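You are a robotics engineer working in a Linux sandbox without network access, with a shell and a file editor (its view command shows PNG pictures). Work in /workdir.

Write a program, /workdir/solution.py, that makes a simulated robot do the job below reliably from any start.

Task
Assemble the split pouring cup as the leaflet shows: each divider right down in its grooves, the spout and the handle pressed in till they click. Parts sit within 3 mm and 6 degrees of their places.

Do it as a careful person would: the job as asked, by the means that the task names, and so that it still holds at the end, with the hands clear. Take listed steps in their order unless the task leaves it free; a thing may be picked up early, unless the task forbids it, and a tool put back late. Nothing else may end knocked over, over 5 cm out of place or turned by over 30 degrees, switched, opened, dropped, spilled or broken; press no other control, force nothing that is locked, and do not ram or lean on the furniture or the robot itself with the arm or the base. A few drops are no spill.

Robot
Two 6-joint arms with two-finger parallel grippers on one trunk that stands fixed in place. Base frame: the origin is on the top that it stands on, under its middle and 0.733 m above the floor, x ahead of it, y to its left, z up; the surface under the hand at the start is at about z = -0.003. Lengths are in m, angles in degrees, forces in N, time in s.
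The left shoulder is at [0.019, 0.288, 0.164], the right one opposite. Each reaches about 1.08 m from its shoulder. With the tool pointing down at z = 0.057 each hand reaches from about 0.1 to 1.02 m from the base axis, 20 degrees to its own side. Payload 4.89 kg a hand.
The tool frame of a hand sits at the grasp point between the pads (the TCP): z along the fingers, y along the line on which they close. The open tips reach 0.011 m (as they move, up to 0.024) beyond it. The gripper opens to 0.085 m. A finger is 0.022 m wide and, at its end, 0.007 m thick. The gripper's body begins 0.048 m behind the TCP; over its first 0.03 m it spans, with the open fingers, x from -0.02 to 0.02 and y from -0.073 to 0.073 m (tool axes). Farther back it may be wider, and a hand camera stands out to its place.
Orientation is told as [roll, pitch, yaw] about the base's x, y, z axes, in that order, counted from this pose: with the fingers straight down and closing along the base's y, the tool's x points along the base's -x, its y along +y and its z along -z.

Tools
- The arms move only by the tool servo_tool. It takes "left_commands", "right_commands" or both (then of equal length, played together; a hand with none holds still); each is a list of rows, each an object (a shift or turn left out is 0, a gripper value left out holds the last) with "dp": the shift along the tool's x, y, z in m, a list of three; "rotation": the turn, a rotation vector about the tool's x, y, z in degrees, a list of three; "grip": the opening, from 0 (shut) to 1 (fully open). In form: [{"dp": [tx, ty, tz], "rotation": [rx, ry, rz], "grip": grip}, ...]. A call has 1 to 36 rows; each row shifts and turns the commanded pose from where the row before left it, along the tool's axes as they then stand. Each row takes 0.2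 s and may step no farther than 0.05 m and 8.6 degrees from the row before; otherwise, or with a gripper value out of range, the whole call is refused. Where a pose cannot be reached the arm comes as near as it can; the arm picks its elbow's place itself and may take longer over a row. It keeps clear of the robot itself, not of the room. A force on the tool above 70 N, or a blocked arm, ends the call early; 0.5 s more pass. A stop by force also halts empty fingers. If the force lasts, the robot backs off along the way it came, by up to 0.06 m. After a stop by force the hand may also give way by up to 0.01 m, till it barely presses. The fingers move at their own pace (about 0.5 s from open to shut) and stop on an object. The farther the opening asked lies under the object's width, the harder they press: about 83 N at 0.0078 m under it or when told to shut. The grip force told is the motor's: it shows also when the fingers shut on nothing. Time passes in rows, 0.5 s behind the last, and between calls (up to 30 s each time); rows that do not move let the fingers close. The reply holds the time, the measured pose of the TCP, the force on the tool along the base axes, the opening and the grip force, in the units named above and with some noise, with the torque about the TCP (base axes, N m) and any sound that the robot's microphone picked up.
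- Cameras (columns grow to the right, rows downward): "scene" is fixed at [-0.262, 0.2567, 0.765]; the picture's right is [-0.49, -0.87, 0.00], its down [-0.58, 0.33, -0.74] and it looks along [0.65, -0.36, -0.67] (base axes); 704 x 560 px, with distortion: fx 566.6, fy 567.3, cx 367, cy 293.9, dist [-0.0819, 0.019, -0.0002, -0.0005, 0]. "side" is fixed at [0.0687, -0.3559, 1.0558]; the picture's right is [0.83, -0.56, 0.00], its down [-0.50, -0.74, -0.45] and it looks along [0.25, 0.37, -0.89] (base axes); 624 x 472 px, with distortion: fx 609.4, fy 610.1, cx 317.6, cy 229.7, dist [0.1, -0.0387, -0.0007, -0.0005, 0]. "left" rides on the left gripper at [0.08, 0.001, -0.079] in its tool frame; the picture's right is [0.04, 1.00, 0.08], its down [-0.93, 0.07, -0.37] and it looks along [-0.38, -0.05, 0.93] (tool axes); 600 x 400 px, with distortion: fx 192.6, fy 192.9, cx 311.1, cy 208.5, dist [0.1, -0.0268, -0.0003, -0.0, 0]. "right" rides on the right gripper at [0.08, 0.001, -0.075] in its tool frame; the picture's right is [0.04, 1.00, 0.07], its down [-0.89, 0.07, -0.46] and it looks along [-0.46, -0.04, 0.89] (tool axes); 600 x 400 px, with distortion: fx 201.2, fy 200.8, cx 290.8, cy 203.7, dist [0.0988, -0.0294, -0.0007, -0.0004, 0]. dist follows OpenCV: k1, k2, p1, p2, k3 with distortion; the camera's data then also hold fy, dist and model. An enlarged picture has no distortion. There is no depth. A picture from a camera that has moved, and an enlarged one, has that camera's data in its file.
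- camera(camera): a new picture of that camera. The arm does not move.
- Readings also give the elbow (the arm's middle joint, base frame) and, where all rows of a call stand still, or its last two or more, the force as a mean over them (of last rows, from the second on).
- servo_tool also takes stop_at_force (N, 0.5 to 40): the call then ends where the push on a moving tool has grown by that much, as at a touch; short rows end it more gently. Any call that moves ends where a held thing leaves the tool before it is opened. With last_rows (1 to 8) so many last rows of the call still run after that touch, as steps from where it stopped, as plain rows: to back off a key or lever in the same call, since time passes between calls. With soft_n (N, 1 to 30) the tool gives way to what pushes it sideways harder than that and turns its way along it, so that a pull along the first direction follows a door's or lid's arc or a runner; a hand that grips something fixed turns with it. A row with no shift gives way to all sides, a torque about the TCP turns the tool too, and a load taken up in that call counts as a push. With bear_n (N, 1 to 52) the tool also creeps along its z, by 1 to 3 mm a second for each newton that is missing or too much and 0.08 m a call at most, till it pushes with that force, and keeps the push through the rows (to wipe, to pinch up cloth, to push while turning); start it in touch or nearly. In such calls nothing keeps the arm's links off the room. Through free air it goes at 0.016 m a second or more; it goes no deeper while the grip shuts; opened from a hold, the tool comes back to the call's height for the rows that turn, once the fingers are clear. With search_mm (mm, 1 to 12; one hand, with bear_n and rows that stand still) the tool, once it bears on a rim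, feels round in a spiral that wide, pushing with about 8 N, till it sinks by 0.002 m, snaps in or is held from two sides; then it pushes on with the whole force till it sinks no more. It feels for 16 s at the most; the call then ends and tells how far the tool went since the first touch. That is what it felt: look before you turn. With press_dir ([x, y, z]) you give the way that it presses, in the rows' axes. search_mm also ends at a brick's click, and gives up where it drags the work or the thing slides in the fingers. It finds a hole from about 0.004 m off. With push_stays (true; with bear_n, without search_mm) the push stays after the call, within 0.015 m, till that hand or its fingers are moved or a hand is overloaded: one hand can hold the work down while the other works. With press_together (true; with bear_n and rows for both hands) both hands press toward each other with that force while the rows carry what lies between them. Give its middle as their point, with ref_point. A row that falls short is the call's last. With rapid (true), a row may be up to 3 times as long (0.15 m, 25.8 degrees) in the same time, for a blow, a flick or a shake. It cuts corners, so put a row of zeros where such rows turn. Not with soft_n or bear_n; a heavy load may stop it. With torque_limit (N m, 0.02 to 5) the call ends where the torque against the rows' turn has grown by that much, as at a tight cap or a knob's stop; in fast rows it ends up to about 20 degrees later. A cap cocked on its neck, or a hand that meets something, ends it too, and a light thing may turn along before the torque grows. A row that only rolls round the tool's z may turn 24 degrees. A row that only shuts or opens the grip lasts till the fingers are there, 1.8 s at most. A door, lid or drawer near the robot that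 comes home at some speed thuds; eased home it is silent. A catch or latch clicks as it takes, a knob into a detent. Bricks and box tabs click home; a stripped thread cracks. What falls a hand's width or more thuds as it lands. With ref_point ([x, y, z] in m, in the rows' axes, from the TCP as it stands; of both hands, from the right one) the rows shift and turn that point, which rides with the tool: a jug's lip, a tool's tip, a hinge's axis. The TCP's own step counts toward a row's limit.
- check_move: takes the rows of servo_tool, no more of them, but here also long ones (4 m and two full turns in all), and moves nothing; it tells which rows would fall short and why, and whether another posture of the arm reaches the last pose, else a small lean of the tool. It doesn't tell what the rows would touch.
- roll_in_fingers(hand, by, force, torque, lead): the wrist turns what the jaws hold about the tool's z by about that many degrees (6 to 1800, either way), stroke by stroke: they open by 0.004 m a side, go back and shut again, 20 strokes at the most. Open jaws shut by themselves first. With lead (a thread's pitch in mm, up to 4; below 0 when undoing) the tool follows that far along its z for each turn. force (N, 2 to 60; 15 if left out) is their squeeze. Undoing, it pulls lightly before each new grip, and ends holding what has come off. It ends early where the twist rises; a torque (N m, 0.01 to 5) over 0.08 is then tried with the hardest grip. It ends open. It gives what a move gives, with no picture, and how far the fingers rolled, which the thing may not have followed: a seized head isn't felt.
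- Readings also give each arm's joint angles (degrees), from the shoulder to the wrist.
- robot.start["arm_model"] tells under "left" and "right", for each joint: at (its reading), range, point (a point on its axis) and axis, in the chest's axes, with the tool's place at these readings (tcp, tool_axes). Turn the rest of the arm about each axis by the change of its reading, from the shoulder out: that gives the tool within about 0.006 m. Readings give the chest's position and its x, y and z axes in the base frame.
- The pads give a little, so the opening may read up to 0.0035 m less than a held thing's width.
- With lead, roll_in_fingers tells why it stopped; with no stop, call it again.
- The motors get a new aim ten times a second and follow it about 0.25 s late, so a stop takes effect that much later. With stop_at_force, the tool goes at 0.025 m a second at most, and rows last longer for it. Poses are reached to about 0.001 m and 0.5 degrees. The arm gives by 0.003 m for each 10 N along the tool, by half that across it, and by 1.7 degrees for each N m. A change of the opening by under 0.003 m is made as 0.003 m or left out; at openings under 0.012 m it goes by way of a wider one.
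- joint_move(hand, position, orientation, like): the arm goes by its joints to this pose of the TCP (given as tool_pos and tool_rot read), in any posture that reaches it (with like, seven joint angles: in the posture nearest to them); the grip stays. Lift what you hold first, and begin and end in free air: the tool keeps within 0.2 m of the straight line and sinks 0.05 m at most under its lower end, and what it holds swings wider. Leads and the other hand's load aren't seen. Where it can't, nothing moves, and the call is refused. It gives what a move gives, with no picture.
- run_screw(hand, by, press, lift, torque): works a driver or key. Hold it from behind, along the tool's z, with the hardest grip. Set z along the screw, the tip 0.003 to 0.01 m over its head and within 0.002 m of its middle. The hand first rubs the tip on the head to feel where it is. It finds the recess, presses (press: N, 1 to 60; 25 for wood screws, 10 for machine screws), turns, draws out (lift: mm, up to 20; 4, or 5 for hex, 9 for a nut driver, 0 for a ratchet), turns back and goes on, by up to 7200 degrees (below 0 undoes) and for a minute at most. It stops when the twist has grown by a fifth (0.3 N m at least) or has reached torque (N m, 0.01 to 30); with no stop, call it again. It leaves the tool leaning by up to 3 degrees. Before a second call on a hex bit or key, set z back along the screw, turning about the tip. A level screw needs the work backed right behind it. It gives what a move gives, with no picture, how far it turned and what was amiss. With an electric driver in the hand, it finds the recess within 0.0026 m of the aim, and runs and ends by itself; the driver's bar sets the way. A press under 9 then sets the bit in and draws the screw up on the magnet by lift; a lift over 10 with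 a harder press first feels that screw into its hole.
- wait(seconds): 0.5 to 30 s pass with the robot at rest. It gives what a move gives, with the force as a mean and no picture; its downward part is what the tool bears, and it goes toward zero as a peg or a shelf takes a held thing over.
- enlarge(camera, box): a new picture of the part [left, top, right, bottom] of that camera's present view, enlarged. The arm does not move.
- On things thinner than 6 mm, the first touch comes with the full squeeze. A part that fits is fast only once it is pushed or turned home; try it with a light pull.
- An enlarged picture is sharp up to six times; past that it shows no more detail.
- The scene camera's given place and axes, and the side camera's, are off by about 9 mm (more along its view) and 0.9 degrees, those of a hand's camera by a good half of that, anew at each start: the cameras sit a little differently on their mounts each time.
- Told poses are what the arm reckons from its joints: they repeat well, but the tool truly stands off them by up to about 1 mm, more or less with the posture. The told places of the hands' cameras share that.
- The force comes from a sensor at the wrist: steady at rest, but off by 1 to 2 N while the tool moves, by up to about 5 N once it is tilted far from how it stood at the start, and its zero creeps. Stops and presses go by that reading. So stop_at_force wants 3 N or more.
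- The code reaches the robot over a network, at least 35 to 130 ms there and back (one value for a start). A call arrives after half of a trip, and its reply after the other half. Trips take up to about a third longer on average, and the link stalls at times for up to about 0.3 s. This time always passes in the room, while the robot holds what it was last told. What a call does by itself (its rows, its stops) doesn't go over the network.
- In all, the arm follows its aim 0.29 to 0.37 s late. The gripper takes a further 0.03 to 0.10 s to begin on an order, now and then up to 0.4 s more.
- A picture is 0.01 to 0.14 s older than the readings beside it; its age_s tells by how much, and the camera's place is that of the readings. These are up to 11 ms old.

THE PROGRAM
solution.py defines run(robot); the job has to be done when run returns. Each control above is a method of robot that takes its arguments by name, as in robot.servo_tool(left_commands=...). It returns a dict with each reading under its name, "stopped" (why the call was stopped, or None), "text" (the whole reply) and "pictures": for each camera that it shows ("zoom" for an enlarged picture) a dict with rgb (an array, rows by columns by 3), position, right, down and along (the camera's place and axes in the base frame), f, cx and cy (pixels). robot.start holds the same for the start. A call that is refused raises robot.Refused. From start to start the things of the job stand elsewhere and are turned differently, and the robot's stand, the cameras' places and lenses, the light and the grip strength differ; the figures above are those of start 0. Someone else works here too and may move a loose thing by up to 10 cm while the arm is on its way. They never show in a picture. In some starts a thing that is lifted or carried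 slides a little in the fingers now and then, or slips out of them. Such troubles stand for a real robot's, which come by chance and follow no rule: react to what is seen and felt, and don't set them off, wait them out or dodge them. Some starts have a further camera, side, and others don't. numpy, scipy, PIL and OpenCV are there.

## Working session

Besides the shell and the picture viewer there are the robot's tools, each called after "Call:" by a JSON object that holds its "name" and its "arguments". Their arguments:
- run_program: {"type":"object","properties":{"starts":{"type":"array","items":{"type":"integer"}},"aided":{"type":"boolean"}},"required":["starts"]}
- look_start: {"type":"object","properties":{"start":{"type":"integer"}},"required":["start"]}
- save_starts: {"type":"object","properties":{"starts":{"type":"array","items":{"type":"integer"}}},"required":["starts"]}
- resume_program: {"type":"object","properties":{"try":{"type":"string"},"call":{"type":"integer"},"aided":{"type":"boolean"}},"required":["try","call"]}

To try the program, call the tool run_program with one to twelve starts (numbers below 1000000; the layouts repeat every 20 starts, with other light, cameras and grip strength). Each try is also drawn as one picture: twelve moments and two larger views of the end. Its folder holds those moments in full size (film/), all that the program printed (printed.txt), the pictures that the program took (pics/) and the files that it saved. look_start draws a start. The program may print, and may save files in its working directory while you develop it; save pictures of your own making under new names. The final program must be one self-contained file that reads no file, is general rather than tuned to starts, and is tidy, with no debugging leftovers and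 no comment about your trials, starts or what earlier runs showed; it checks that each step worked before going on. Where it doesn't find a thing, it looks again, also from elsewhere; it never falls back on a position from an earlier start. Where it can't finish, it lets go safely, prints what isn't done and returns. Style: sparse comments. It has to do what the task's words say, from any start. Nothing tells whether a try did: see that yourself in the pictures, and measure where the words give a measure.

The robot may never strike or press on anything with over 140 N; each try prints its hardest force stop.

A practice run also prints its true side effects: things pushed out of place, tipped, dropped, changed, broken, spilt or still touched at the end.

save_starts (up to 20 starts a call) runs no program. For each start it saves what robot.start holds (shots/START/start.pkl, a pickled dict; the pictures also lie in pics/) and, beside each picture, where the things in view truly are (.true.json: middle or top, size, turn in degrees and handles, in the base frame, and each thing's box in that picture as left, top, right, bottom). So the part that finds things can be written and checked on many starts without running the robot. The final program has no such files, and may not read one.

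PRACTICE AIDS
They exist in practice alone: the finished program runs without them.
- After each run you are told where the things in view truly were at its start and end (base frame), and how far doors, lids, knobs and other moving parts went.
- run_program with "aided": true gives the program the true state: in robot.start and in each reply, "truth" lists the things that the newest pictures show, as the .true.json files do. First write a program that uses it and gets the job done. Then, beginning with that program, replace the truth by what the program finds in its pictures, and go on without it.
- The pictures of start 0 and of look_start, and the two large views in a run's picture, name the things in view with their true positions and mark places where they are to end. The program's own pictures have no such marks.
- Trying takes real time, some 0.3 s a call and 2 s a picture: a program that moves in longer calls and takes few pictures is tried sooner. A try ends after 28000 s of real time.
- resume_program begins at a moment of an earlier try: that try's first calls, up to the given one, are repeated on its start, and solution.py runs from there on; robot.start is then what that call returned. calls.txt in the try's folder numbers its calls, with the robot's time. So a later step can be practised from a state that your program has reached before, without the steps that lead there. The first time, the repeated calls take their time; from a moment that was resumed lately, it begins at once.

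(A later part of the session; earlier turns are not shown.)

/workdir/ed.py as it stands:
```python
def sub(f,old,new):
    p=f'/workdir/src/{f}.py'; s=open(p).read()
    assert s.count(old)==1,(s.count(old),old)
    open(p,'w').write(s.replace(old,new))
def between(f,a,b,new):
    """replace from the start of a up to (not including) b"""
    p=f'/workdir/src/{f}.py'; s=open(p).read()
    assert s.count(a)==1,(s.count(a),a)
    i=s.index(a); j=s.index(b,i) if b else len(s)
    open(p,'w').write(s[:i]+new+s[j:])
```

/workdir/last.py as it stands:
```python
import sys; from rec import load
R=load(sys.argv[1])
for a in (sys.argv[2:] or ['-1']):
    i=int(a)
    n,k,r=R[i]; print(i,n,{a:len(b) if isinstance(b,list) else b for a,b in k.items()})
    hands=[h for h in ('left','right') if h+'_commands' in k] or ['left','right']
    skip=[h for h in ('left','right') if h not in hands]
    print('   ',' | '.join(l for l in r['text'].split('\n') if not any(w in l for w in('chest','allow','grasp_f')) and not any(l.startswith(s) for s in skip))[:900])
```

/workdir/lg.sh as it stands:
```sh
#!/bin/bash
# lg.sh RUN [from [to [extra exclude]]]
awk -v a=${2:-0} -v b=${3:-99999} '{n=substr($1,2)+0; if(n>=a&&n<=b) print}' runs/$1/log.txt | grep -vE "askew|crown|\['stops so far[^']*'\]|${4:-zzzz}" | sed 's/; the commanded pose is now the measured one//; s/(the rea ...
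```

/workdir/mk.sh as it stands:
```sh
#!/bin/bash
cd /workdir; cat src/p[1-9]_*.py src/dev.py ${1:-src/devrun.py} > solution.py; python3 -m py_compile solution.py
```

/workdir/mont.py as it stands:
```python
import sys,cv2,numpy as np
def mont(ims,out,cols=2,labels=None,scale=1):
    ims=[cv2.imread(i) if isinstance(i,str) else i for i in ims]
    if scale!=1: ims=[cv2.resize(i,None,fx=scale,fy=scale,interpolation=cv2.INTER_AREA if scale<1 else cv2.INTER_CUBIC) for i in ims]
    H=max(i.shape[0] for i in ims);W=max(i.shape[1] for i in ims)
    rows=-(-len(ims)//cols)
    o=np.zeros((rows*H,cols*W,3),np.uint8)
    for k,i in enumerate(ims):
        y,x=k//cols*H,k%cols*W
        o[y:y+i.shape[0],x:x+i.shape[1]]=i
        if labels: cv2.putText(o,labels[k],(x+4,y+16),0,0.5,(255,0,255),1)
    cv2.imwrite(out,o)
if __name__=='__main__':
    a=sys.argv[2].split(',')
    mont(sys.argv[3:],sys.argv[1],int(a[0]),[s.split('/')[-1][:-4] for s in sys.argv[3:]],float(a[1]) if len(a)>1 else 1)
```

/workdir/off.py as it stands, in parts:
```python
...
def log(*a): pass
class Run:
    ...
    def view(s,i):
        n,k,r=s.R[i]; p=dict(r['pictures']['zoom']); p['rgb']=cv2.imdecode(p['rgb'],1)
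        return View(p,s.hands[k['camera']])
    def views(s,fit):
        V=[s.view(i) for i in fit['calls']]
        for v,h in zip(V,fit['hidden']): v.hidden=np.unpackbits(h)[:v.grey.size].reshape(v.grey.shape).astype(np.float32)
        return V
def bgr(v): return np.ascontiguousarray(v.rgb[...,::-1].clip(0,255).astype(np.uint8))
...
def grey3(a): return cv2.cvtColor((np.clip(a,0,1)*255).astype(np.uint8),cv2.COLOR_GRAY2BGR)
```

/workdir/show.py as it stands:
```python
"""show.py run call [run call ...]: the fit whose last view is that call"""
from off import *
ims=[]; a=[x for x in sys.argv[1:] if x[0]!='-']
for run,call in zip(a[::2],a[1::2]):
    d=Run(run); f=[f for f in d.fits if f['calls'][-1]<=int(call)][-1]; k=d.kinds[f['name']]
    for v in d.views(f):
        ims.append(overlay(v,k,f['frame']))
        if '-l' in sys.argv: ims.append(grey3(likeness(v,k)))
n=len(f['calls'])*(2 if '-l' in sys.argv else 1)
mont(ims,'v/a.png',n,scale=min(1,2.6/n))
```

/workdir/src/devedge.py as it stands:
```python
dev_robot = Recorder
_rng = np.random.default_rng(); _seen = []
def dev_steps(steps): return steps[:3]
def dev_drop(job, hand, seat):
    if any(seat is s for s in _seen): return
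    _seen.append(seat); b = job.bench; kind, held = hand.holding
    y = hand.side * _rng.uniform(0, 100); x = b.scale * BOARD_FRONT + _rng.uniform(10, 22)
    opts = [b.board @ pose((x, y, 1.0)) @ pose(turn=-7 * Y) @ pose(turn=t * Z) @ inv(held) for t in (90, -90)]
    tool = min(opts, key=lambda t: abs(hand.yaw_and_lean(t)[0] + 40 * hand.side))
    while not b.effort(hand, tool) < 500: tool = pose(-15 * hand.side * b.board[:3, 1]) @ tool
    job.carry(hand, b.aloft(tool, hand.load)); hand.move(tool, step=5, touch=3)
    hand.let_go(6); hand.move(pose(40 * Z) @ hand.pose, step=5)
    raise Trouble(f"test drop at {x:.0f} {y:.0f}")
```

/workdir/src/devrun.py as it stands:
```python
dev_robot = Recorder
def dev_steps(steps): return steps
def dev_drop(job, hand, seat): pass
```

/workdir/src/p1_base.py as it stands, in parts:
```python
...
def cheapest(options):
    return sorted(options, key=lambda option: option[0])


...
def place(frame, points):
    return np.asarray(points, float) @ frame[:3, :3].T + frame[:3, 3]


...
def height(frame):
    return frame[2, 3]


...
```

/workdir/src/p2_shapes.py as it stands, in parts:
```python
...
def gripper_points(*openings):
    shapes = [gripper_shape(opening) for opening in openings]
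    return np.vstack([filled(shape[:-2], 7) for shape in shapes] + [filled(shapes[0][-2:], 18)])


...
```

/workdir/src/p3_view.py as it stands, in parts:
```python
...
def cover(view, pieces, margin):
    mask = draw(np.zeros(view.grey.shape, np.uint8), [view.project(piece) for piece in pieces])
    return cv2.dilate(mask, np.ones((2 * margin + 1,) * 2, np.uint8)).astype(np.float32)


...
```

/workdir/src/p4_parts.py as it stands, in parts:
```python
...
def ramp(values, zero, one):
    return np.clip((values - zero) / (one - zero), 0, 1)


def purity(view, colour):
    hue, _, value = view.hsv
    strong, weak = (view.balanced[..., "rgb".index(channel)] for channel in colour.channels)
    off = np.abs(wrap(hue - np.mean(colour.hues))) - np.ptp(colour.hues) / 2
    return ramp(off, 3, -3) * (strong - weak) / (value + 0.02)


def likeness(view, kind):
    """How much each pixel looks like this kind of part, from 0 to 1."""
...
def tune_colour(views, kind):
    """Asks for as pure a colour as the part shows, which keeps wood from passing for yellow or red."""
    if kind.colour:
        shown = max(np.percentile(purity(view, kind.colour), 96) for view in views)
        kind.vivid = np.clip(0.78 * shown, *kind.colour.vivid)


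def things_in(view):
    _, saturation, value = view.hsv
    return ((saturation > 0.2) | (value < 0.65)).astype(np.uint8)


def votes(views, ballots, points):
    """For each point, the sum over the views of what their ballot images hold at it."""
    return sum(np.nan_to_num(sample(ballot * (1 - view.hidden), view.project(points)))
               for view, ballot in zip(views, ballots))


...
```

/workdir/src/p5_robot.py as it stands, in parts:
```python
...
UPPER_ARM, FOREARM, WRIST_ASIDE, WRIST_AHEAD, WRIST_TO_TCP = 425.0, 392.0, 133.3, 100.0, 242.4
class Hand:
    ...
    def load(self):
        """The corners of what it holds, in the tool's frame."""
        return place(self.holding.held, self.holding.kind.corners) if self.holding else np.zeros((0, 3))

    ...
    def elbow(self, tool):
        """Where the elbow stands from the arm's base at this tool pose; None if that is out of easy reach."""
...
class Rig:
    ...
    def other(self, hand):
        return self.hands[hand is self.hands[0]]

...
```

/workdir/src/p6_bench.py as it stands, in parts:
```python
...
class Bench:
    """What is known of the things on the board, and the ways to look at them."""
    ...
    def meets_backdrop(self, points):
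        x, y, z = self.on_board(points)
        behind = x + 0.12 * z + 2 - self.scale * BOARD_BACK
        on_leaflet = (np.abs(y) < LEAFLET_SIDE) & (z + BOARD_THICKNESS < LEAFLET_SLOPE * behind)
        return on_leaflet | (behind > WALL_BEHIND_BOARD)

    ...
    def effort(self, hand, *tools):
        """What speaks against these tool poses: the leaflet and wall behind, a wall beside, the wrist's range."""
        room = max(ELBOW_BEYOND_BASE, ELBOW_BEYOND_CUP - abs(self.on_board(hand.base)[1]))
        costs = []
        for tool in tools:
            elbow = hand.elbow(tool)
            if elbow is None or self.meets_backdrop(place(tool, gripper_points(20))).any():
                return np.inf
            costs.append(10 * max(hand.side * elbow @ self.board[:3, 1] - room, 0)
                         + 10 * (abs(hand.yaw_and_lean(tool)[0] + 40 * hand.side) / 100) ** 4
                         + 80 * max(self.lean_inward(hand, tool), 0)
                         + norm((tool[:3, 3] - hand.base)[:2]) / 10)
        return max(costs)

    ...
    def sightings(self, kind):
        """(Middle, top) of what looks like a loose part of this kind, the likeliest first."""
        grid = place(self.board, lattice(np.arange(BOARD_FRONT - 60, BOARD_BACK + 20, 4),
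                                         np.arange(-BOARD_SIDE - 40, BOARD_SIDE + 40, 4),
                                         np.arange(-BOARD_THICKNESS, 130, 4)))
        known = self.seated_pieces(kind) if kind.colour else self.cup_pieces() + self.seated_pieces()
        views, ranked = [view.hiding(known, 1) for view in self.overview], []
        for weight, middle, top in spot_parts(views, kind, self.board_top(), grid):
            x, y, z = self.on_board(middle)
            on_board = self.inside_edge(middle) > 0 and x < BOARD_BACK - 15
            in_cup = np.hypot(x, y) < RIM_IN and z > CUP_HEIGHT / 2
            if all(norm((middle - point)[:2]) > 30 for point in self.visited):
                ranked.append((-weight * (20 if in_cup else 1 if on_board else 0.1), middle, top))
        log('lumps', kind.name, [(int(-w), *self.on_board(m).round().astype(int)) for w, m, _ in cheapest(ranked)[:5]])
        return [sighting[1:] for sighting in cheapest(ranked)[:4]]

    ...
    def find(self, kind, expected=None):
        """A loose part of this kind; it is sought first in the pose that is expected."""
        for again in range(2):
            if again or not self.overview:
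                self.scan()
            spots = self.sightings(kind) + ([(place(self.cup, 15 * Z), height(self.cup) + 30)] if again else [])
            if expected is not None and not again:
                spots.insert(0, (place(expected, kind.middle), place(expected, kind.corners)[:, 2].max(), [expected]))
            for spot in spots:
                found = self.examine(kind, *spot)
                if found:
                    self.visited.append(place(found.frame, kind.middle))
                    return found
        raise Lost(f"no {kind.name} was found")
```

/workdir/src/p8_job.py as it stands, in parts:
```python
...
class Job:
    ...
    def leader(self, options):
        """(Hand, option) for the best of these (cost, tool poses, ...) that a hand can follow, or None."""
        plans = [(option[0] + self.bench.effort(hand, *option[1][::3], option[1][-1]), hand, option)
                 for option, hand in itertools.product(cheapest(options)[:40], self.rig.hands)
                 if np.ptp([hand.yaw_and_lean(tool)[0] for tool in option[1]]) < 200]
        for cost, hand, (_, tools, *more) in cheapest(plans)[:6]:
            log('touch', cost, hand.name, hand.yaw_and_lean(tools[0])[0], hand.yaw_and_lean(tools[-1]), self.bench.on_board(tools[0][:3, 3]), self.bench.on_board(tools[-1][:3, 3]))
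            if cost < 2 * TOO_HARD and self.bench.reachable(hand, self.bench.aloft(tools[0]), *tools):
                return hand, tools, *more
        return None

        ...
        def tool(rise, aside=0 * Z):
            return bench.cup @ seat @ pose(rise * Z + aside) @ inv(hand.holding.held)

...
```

```bash
cd /workdir && ./lg.sh 027_start0 96 102 ">>" | sed -E 's/([0-9]{2})\.[0-9]+/\1/g' | head -8; echo; ./lg.sh 027_start5 415 421 ">>" | sed -E 's/([0-9]{2})\.[0-9]+/\1/g' | head -8; echo; ./lg.sh 027_start11 302 400 "fall short|lumps" | sed -E 's/([0-9]{2})\.[0-9]+/\1/g' | head -24; python3 - <<'E'
import pickle
d=pickle.load(open('/workdir/runs/027_start5/cal.pkl','rb')); print(d['board'][:3,3],d['yaw'])
E
```

```text
[96] find wide right [1. 1. 1.] d [-219 -71 -4.6] r [ 78 -75 -62]
[96] terrain False 10 False
[96] touch -47 left -15 (-15, ([ 0., 0., -0.])) [-257 -138 17. ] [-207 -51 17. ]
[98] touch -41 left -35 (-35, ([0., 0., 0.])) [-275 -118 17. ] [-220 -72 17. ]
[99] touch -36 left -125 (-125, ([ 0., 0., -0.])) [-275 -118 17. ] [-220 -72 17. ]
[100] touch -33 left 54 (54, ([ 0., 0., -0.])) [-275 -118 17. ] [-220 -72 17. ]
[101] touch -29 left -55 (-55, ([ 0., 0., -0.])) [-284 -94 17. ] [-216 -70 17. ]
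[102] touch -26 left 34 (34, ([0., 0., 0.])) [-284 -94 17. ] [-216 -70 17. ]

[415] find medium left [0.67 0.98 0.96] d [-227 -71. -5.5] r [-77. -77. 64]
[415] terrain False 10 False
[415] touch -54 left -83 (-83, ([ 0., 0., -0.])) [-293 -94 17. ] [-225 -70 17. ]
[416] touch -54 left 6.243 (6.243001876939019, ([0., 0., 0.])) [-293 -94 17. ] [-225 -70 17. ]
[417] touch -51 right 6.243 (6.243001876939019, ([0., 0., 0.])) [-293 -94 17. ] [-225 -70 17. ]
[419] touch -50 right 96 (96, ([0., 0., 0.])) [-293 -94 17. ] [-225 -70 17. ]
[420] touch -39 left 6.243 (6.243001876939019, ([-0., 15., -0.])) [-287 -92 16] [-219 -68 16]
[421] touch -38 left -13 (-13, ([0., 0., 0.])) [-296 -70 17. ] [-224 -70 17. ]

[302] find medium right [1. 0.99 1. ] d [-213 -7.2 -3.9] r [-78 -78 63]
[302] terrain False 12 False
[302] touch -81 right 32 (32, ([0., 0., 0.])) [-278 -30 17. ] [-226 -12 17. ]
[308] touched True -4.818 10
[325] find medium right [0. 0.] d [-274 114 -70] r [-103 -9.5 103. ]
[327] find medium right [0.07 0. 0. ] d [-293 105 -48] r [-87 -12 117]
[332] find medium right [0.99 0. ] d [-312 -7.6 53] r [ 16 -98 -6.7]
[334] find medium right [1. 0.99 1. ] d [-303 -42 -13] r [-69 -68 68]
[334] terrain False 0.237 False
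[334] plan 255 right False 29 hindrance 0.0 [ 0. 12. 84] [0. 1. 0.] (12, ([-0.12, 0.2 , -0. ]))
[335] touch 58 left 12 (12, ([ 0., 0., -0.])) [-343 -42 15] [-217 -29 30]
[337] touch 84 left -167 (-167, ([ 0., 0., -0.])) [-343 -42 15] [-217 -29 30]
[338] touch inf right 192 (192, ([0., 0., 0.])) [-343 -42 15] [-217 -29 30]
[338] touch inf right 12 (12, ([ 0., 0., -0.])) [-343 -42 15] [-217 -29 30]
[338] plan 272 right False 29 hindrance 0.0 [ 0. 7. 84] [0. 1. 0.] (12, ([-0.12, 0.2 , -0. ]))
[339] touch 58 left 12 (12, ([ 0., 0., -0.])) [-343 -42 15] [-217 -59 30]
[340] touch 84 left -167 (-167, ([ 0., 0., -0.])) [-343 -42 15] [-217 -59 30]
[341] touch inf right 192 (192, ([0., 0., 0.])) [-343 -42 15] [-217 -59 30]
[341] touch inf right 12 (12, ([ 0., 0., -0.])) [-343 -42 15] [-217 -59 30]
[341] plan 257 right False 29 hindrance 0.0 [ 0. 12. 84] [0. 1. 0.] (12, ([-0.12, 0.2 , -0. ]))
[342] touch 58 left 12 (12, ([ 0., 0., -0.])) [-343 -42 15] [-217 0. 30]
[343] touch 84 left -167 (-167, ([ 0., 0., -0.])) [-343 -42 15] [-217 0. 30]
[344] touch inf right 192 (192, ([0., 0., 0.])) [-343 -42 15] [-217 0. 30]
[344] touch inf right 12 (12, ([ 0., 0., -0.])) [-343 -42 15] [-217 0. 30]
[333.74649489  34.22675754   4.99861523] -13.756998123060981
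```

```bash
cd /workdir && python3 last.py 027_start11 305 306 307 308 309 310 311 | sed -E 's/right_(joint|elbow|wrist)[^|]*\|?//g; s/right_//g' | cut -c1-250; python3 show.py 027_start11 302 027_start11 334 027_start5 415; python3 -c "
import cv2; im=cv2.imread('/workdir/v/a.png'); cv2.imwrite('/workdir/v/a.png',cv2.resize(im,None,fx=.75,fy=.75,interpolation=cv2.INTER_AREA))"
```

```text
305 servo_tool {'stop_at_force': 8, 'commands': 2}
    time_s: 477.5 | tool_pos: [0.0585, -0.1282, 0.1487] | tool_rot: [0.1, 0.0, 32.6] | force: [0.4, 0.2, 0.1] | mean force: [0.49, 0.16, -0.04] |  gripper_width: 0.01 |  
306 servo_tool {'stop_at_force': 8, 'commands': 2}
    time_s: 478.6 | tool_pos: [0.058, -0.1278, 0.1495] | tool_rot: [0.1, 0.0, 32.6] | force: [0.2, 0.0, -0.4] |  gripper_width: 0.01 |  
307 servo_tool {'stop_at_force': 6, 'commands': 32}
    time_s: 485.8 | tool_pos: [0.058, -0.1275, 0.0255] | tool_rot: [0.1, 0.0, 32.6] | force: [-0.2, -0.2, 0.3] |  gripper_width: 0.01 |  
308 servo_tool {'stop_at_force': 4, 'commands': 11}
    time_s: 487.6 | tool_pos: [0.058, -0.1275, 0.0221] | tool_rot: [0.1, 0.0, 32.6] | force: [0.1, 0.4, 0.8] |  gripper_width: 0.01 |   stopped in row 6 (right hand): the force on the tool changed by as much as was asked; the commanded pose now lies 
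309 servo_tool {'stop_at_force': 8, 'commands': 14}
    time_s: 491.1 | tool_pos: [0.1045, -0.0985, 0.0232] | tool_rot: [0.1, 0.0, 33.1] | force: [-0.5, -0.4, 0.0] |  gripper_width: 0.01 |  
310 servo_tool {'commands': 7}
    time_s: 493.3 | tool_pos: [0.1042, -0.0988, 0.1497] | tool_rot: [0.1, 0.0, 33.1] | force: [0.2, 0.5, -0.5] |  gripper_width: 0.01 |  
311 servo_tool {'left_commands': 9, 'commands': 9}
    time_s: 495.9 | left_tool_pos: [0.298, 0.3037, 0.2983] | left_tool_rot: [-0.2, 18.2, 12.1] | left_force: [0.2, 0.8, 1.2] | left_wrist_torque: [-0.1, 0.03, 0.04] | left_gripper_width: 0.0852 | left_joint angles: [-6.4, -26.3, 0.0, 114.2, 69.8, 88.
```

View /workdir/v/a.png

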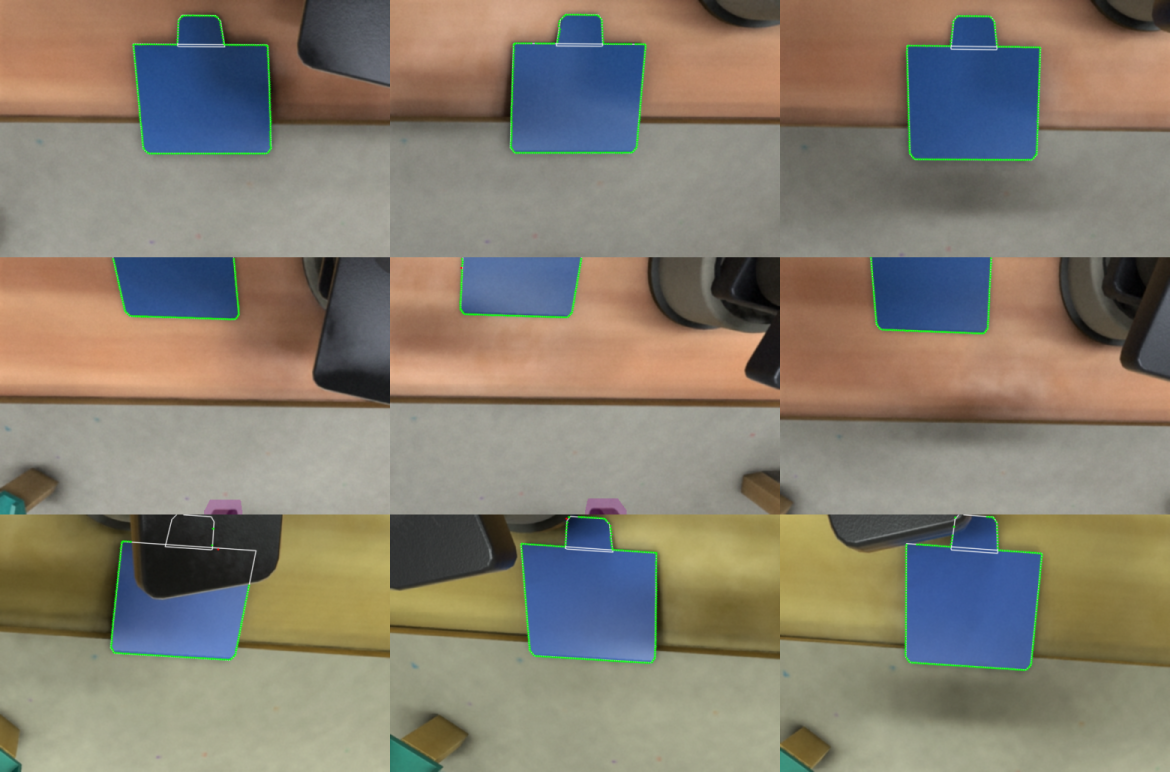

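```bash
cd /workdir && python3 - <<'E'
from ed import *
sub('p6_bench','''the leaflet and wall behind, a wall beside, the wrist's range."""''','''the leaflet, the walls, the robot's trunk, the wrist's range."""''')
sub('p6_bench',"""            elbow = hand.elbow(tool)
            if elbow is None or self.meets_backdrop(place(tool, gripper_points(20))).any():
""","""            elbow, wrist = hand.elbow(tool), place(tool, -WRIST_TO_TCP * Z)
            cramped = norm(tool[:2, 3]) < 85 or norm((wrist - self.rig.other(hand).base)[:2]) < 140
            if cramped or elbow is None or self.meets_backdrop(place(tool, gripper_points(20))).any():
""")
sub('p8_job',"itertools.product(cheapest(options)[:40], self.rig.hands)","itertools.product(cheapest(options)[:200], self.rig.hands)")
sub('p8_job',"in cheapest(plans)[:6]:","in cheapest(plans)[:20]:")
E
python3 mkfinal.py; sed -i 's/return steps\[:3\]/return steps[:1] + steps[1:2] + steps[3:4]/; s/    _seen.append(seat); b = job.bench; kind, held = hand.holding/    _seen.append(seat); b = job.bench; kind, held = hand.holding/' src/devedge.py; python3 - <<'E'
s=open('/workdir/src/devedge.py').read()
s=s.replace("return steps[:1] + steps[1:2] + steps[3:4]","return steps[:1]").replace("    if any(seat is s for s in _seen): return\n","    if len(_seen) >= 3: return\n")
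open('/workdir/src/devedge.py','w').write(s)
E
./mk.sh src/devedge.py
```

```text
1746 lines; long: []
```

Call:
{"name": "run_program", "arguments": {"starts": [0,5,11,18]}}

```text
start 0: the program ran to its end; ended at 939 s after 601 calls; force stops 0; side effects: none; picture: runs/028_start0/film.png
truly, at the start (base frame, m): wide divider middle [0.382, -0.267, 0.06], turned -75.0 degrees; medium divider middle [0.285, 0.105, 0.06], turned -75.0 degrees; medium divider middle [0.399, -0.331, 0.06], turned -75.0 degrees; narrow divider middle [0.365, -0.204, 0.06], turned -75.0 degrees; narrow divider middle [0.268, 0.169, 0.06], turned -75.0 degrees; cup spout middle [0.274, -0.264, 0.048], turned -115.0 degrees; cup handle middle [0.16, 0.119, 0.052], turned -150.0 degrees; split cup leaflet middle [0.549, 0.01, 0.129], turned -75.0 degrees; split pouring cup middle [0.325, -0.048, 0.049], turned -165.0 degrees
truly, at the end (base frame, m): wide divider middle [0.328, -0.047, 0.06], turned -165.0 degrees; medium divider middle [0.287, 0.107, 0.06], turned -75.0 degrees; medium divider middle [0.402, -0.329, 0.06], turned -75.0 degrees; narrow divider middle [0.369, -0.202, 0.06], turned -75.0 degrees; narrow divider middle [0.27, 0.17, 0.06], turned -75.0 degrees; cup spout middle [0.278, -0.262, 0.048], turned -115.0 degrees; cup handle middle [0.163, 0.12, 0.052], turned -150.0 degrees
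wide divider: test drop at -173 -21
wide divider: the grip missed
wide divider: stopped in row 7 (left hand): the held thing left the tool; the commanded pose is now the measured one
wide divider: test drop at -172 44
wide divider: test drop at -175 3
The cup is assembled.

start 5: the program ran to its end; ended at 655 s after 410 calls; force stops 0; side effects: none; picture: runs/028_start5/film.png
truly, at the start (base frame, m): wide divider middle [0.278, -0.19, 0.055], turned -104.0 degrees; medium divider middle [0.373, 0.191, 0.055], turned -104.0 degrees; medium divider middle [0.262, -0.255, 0.055], turned -104.0 degrees; narrow divider middle [0.294, -0.124, 0.055], turned -104.0 degrees; narrow divider middle [0.389, 0.256, 0.055], turned -104.0 degrees; cup spout middle [0.184, -0.134, 0.043], turned -144.0 degrees; cup handle middle [0.268, 0.264, 0.047], turned -179.0 degrees; split cup leaflet middle [0.558, -0.021, 0.123], turned -104.0 degrees; split pouring cup middle [0.334, 0.034, 0.044], turned 166.0 degrees; split cup work board middle [0.306, 0.041, 0.03], turned -104.0 degrees
truly, at the end (base frame, m): wide divider middle [0.334, 0.035, 0.055], turned 166.0 degrees; medium divider middle [0.373, 0.191, 0.055], turned -104.0 degrees; medium divider middle [0.262, -0.255, 0.055], turned -104.0 degrees; narrow divider middle [0.294, -0.124, 0.055], turned -104.0 degrees; narrow divider middle [0.389, 0.256, 0.055], turned -104.0 degrees; cup spout middle [0.184, -0.134, 0.043], turned -144.0 degrees; cup handle middle [0.268, 0.264, 0.047], turned -179.0 degrees
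wide divider: test drop at -179 92
wide divider: test drop at -172 76
wide divider: stopped in row 11 (left hand): the held thing left the tool; the commanded pose is now the measured one
The cup is assembled.

start 11: the program ran to its end; ended at 666 s after 404 calls; force stops 0; side effects: none; picture: runs/028_start11/film.png
truly, at the start (base frame, m): wide divider middle [0.373, -0.259, 0.059], turned -77.0 degrees; medium divider middle [0.287, 0.119, 0.059], turned -77.0 degrees; medium divider middle [0.387, -0.324, 0.059], turned -77.0 degrees; narrow divider middle [0.358, -0.195, 0.059], turned -77.0 degrees; narrow divider middle [0.272, 0.184, 0.059], turned -77.0 degrees; cup spout middle [0.255, -0.245, 0.047], turned 63.0 degrees; cup handle middle [0.162, 0.137, 0.051], turned -152.0 degrees; split cup leaflet middle [0.548, 0.014, 0.128], turned -77.0 degrees; split pouring cup middle [0.322, -0.037, 0.048], turned -167.0 degrees; split cup work board middle [0.295, -0.043, 0.034], turned -77.0 degrees
truly, at the end (base frame, m): wide divider middle [0.323, -0.038, 0.059], turned -167.0 degrees; medium divider middle [0.287, 0.119, 0.059], turned -77.0 degrees; medium divider middle [0.387, -0.324, 0.059], turned -77.0 degrees; narrow divider middle [0.358, -0.195, 0.059], turned -77.0 degrees; narrow divider middle [0.272, 0.184, 0.059], turned -77.0 degrees; cup spout middle [0.255, -0.245, 0.047], turned 63.0 degrees; cup handle middle [0.162, 0.137, 0.051], turned -152.0 degrees
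wide divider: test drop at -169 -77
wide divider: test drop at -176 -89
wide divider: test drop at -173 -32
The cup is assembled.

start 18: the program ran to its end; ended at 261 s after 171 calls; force stops 0; side effects: none; picture: runs/028_start18/film.png
truly, at the start (base frame, m): wide divider middle [0.275, -0.186, 0.058], turned -104.0 degrees; medium divider middle [0.37, 0.195, 0.058], turned -104.0 degrees; medium divider middle [0.259, -0.251, 0.058], turned -104.0 degrees; narrow divider middle [0.291, -0.121, 0.058], turned -104.0 degrees; narrow divider middle [0.386, 0.26, 0.058], turned -104.0 degrees; cup spout middle [0.175, -0.12, 0.046], turned 36.0 degrees; cup handle middle [0.265, 0.268, 0.05], turned -179.0 degrees; split cup leaflet middle [0.555, -0.018, 0.126], turned -104.0 degrees; split pouring cup middle [0.331, 0.038, 0.047], turned 166.0 degrees; split cup work board middle [0.303, 0.045, 0.032], turned -104.0 degrees
truly, at the end (base frame, m): wide divider middle [0.128, 0.16, 0.003], turned -14.0 degrees; medium divider middle [0.37, 0.195, 0.058], turned -104.0 degrees; medium divider middle [0.259, -0.251, 0.058], turned -104.0 degrees; narrow divider middle [0.291, -0.121, 0.058], turned -104.0 degrees; narrow divider middle [0.386, 0.26, 0.058], turned -104.0 degrees; cup spout middle [0.175, -0.12, 0.046], turned 36.0 degrees; cup handle middle [0.265, 0.268, 0.05], turned -179.0 degrees
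wide divider: test drop at -174 71
Stopped: no wide divider was found. Not in place: wide divider, medium divider, medium divider, narrow divider, narrow divider, spout, handle.
```

```bash
cd /workdir && ./lg.sh 028_start18 60 200 ">>|released|cup moved|seated" | sed -E 's/([0-9]{2})\.[0-9]+/\1/g' | cut -c1-140 | head -24; cat > t15.py <<'E'
from off import *
d=Run(sys.argv[1]); k=d.kinds['wide divider']; n=int(sys.argv[2])
calls=[i for i in range(n) if d.R[i][0]=='enlarge'][-6:]
f=[f for f in d.fits if f['tag']=='find'][0]; tune_colour(d.views(f),k); print(k.vivid)
ims=[]
for c in calls[:5:2]:
    v=d.view(c); ims+=[bgr(v),grey3(likeness(v,k))]
mont(ims,'v/a.png',2,scale=.9)
E
n=$(grep lumps runs/028_start18/log.txt | sed -n 2p | sed -E 's/^\[([0-9]+)\].*/\1/'); python3 t15.py 028_start18 $((n+1))
```

```text
[89] lumps wide [(2488, -3, -232, 22), (477, -64, 0, 14), (308, 66, 0, 13), (121, 62, 54, 0), (109, 116, 132, 1)]
[95] find wide right [0.42 0.45] d [ -6.2 -225 -12] r [ 0.3 -20. 178]
[97] find wide right [0.54 0.34 0.3 ] d [ -4.8 -236 0.1] r [171 -0.1 0.2]
[103] find wide left [0. 0.] d [-62. 9.1 -21] r [-58 75 58]
[105] find wide left [0. 0.48 0. ] d [ 69 -175. -400. ] r [ 79 32 -75. ]
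[110] find wide left [0. 0.] d [ 60 21 -32] r [-77 64 76]
[112] find wide left [0. 0.16 0.38] d [ 69. 29 -16. ] r [-79 60 56]
[117] find wide left [0. 0.15] d [ 53 66 -12] r [-0.6 1.2 63]
[119] find wide left [0. 0.06 0.06] d [ 89 94. -27] r [-73 48 38]
[128] lumps wide [(3117, -2, -232, 21), (550, -64, 0, 14), (415, 65, 0, 13), (129, 62, 54, 0), (105, 117, 132, 0)]
[134] find wide right [0.35 0.4 ] d [ -7.7 -234. -13] r [ -3.1 -21 -177]
[136] find wide right [0.52 0.36 0.29] d [ -4.9 -236 0.1] r [171 -0. 0.3]
[142] find wide left [0.12 0.21] d [-59 27. 12] r [ 11 -31 63]
[144] find wide left [0. 0.31 0. ] d [ 74 47 -132] r [-33 -12 80]
[149] find wide left [0. 0.] d [ 60 21 -32] r [-76 63 77]
[151] find wide left [0. 0.16 0.41] d [ 72 28. -30] r [-79 61 56]
[156] find wide left [0. 0.] d [ 60 4.3 -31] r [ 93 -49 93]
[158] find wide left [0. 0.08 0.24] d [ 72 12 -25] r [-116 115 -17]
[163] find wide left [0. 0.] d [ 3.1 -1. 13] r [ 44 -82 44. ]
[165] find wide left [0. 0. 0.] d [-167 12 -132] r [-109 2.6 -88]
[165] LOST no wide was found
0.34447903014630343
```

View /workdir/v/a.png

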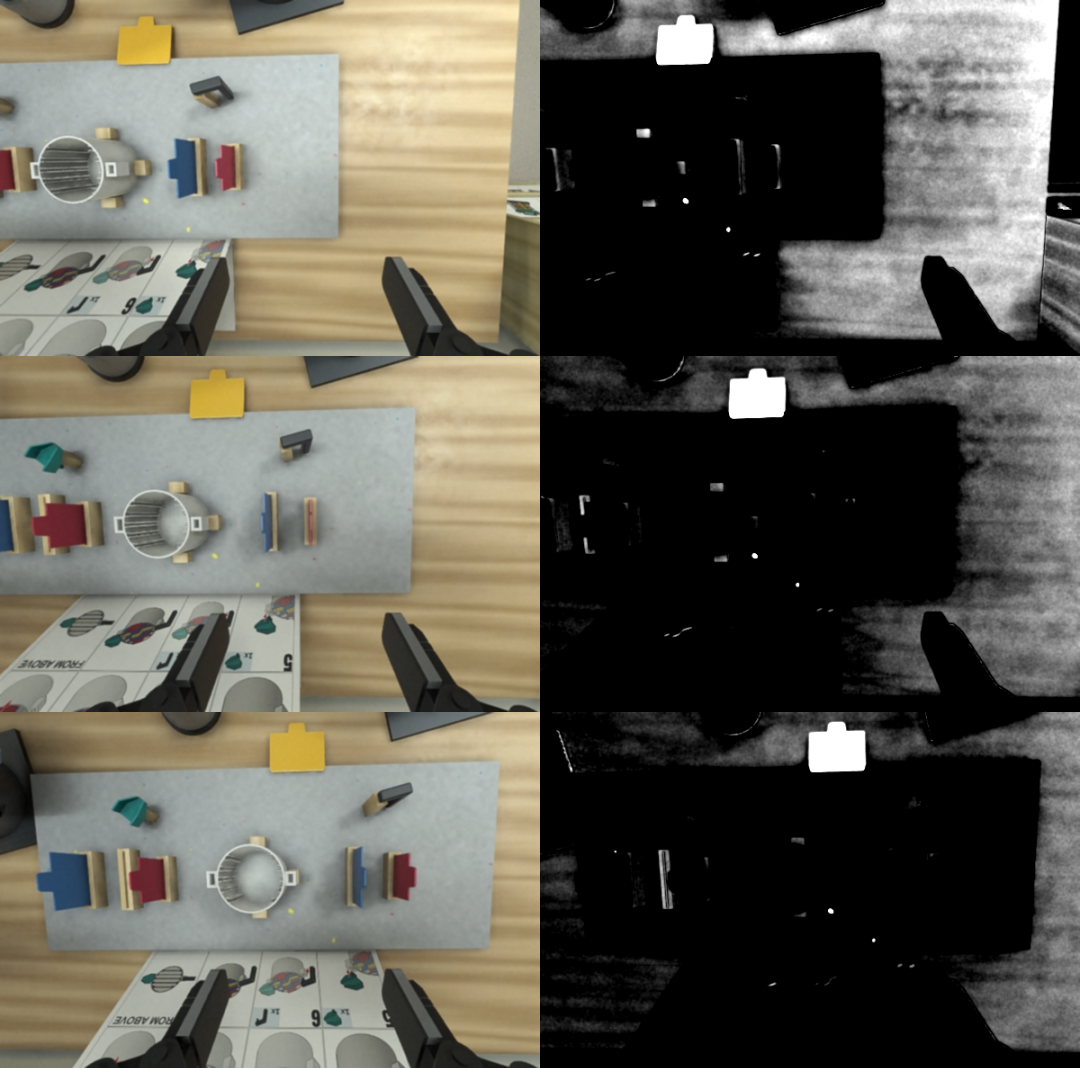

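```bash
cd /workdir && python3 - <<'E'
from ed import *
between('p4_parts',"def likeness(","def tune_colour",'''def likeness(view, kind, strict=False):
    """How much each pixel looks like this kind of part, from 0 to 1."""
    vivid = kind.colour.vivid[1] if strict and kind.colour else kind.vivid
    if (kind.name, vivid) not in view.tints:
        _, saturation, value = view.hsv
        if kind.colour:
            tint = ramp(purity(view, kind.colour) * np.maximum(value, 1) ** 1.5, vivid - 0.14, vivid)
        else:
            tint = ramp(np.log(value + 0.05), 0.15, -1) * ramp(saturation, 0.4, 0.15)
        view.tints[kind.name, vivid] = tint.astype(np.float32)
    return view.tints[kind.name, vivid]


''')
between('p4_parts',"def spot_parts(","    tally = votes(",'''def without_room(like, on_board):
    """Leaves out the areas off the board that reach to the picture's border."""
    labels = cv2.connectedComponents(cv2.dilate((like > 0.2).astype(np.uint8), None))[1]
    room = np.isin(labels, np.concatenate([labels[0], labels[-1], labels[:, 0], labels[:, -1]]))
    return like * (on_board | ~room)


def spot_parts(views, kind, board, grid):
    """The lumps of grid points that look like this kind from several sides: (weight, middle, top) of each."""
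    ballots = []
    for view in views:
        on_board = cover(view, [board], 0) > 0
        like = np.maximum(*(without_room(likeness(view, kind, strict), on_board) for strict in (False, True)))
        bare = cv2.dilate(things_in(view), None, iterations=3) == 0
        ballots.append(cv2.dilate(like, None) - bare)
''')
E
python3 mkfinal.py; ./mk.sh; cat > t16.py <<'E'
from off import *
from multiprocessing import Pool
import re
def go(x):
    run,n,names=x; d=Run(run); b=Bench.__new__(Bench); b.__dict__.update(cup=d.cup,board=d.board,scale=d.scale,yaw=d.yaw,seated=[],visited=[])
    b.overview=[d.view(c) for c in [i for i in range(n+1) if d.R[i][0]=='enlarge'][-6:]]
    out=[]
    for name in names:
        S=[b.on_board(m).round().astype(int) for m,_ in b.sightings(d.kinds[name])]
        want={'w':[(0,-230)],'m':[(0,160),(0,-297)],'n':[(0,-163),(0,230)],'s':[(-107,-185)],'h':[(-122,215)]}[name[0]]
        if len(names)==1 or not all(min(norm(s[:2]-w) for w in want)<30 for s in S[:len(want)]): out.append(f'{run} {name} {[list(s) for s in S]}')
    return out
first=lambda r,k=0:int(re.findall(r'\[(\d+)\] lumps',open(f'runs/{r}/log.txt').read())[k])
runs=[os.path.basename(r) for r in sorted(glob.glob('runs/02[1245]_*')) if os.path.exists(r+'/log.txt') and 'lumps' in open(r+'/log.txt').read()]
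names=['wide divider','narrow divider']
with Pool(4) as p:
    for o in p.map(go,[('028_start18',first('028_start18',1),names[:1])]+[(r,first(r),names) for r in runs]): 
        for l in o: print(l)
print(len(runs))
E
time python3 t16.py
```

```text
1751 lines; long: []
028_start18 wide divider [[-201, 70, 29], [-3, -232, 21], [-64, 0, 14], [66, 0, 13]]
021_start105 wide divider [[81, -385, 66], [1, -244, 47], [-11, -163, 14], [-118, 199, 24]]
022_start105 wide divider [[81, -384, 65], [1, -242, 46], [-6, -162, 11], [-118, 200, 24]]
022_start115 wide divider [[91, -382, 67], [1, -242, 44], [-118, 202, 23], [-9, -164, 11]]
024_start5 wide divider [[78, -390, 66], [1, -232, 37], [-117, 198, 21], [-2, 160, 4]]
41
real	0m56.842s
user	1m45.605s
sys	0m4.080s
```

```bash
cd /workdir && for r in 021_start105 022_start105 022_start115 024_start5; do grep -m1 -A4 "lumps wide" runs/$r/log.txt | grep -E "lumps|find" | sed -E 's/([0-9]{2})\.[0-9]+/\1/g; s/ +/ /g' | cut -c1-130; done
```

```text
[38] lumps wide divider [(104108, 77, -386, 65), (46985, 1, -244, 47), (1394, -11, -163, 14), (1323, -118, 199, 24), (1151, -65, -
[44] find wide divider right [0. 0.05] d [ 77 -469 155] r [ -25 100 -115]
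[46] find wide divider right [0. 0. 0.69] d [ 64 -443 151] r [ 22 102. -127]
[51] find wide divider right [0.95 0.79] d [ 0.2 -231 50] r [ 1.5 0. -0. ]
[38] lumps wide divider [(104038, 77, -386, 65), (45703, 1, -242, 46), (1539, -6, -162, 11), (1481, -118, 200, 24), (1148, -65, 0,
[44] find wide divider right [0. 0.04] d [ 80 -463 156] r [83 23 45]
[46] find wide divider right [0. 0. 0.49] d [ 62. -445 140] r [ 23 100 -128]
[51] find wide divider right [0.95 0.97] d [ -0.3 -231 50] r [ 1.6 -0. -0. ]
[38] lumps wide divider [(90730, 85, -389, 67), (31973, 1, -242, 44), (1879, -118, 202, 23), (1818, -9, -164, 11), (1697, -9, 164,
[44] find wide divider right [0. 0.06] d [ 85. -464 156] r [71 25 40. ]
[46] find wide divider right [0. 0. 0.44] d [ 74 -445 141] r [ 71 -13 12]
[51] find wide divider right [0.96 0.96] d [ 0.3 -233 50] r [ 1.3 0.2 -0.1]
[38] lumps wide divider [(53210, 1, -232, 37), (4806, -117, 198, 21), (4778, -2, 160, 4), (3868, 45, -427, 64), (3205, -5, 230, 10
[44] find wide divider right [0.99 0.86] d [ -0.7 -231. 50] r [ -0.4 -2.2 179]
```

```bash
cd /workdir && python3 - <<'E'
from ed import *
sub('p6_bench',"for sighting in cheapest(ranked)[:4]]","for sighting in cheapest(ranked)]")
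sub('p6_bench',"""            spots = self.sightings(kind) + ([(place(self.cup, 15 * Z), height(self.cup) + 30)] if again else [])
            if expected is not None and not again:
""","""            spots = self.sightings(kind)[:7 if again else 3]
            if again:
                spots.append((place(self.cup, 15 * Z), height(self.cup) + 30))
            elif expected is not None:
""")
E
python3 mkfinal.py; ./mk.sh
```

```text
1753 lines; long: []
```

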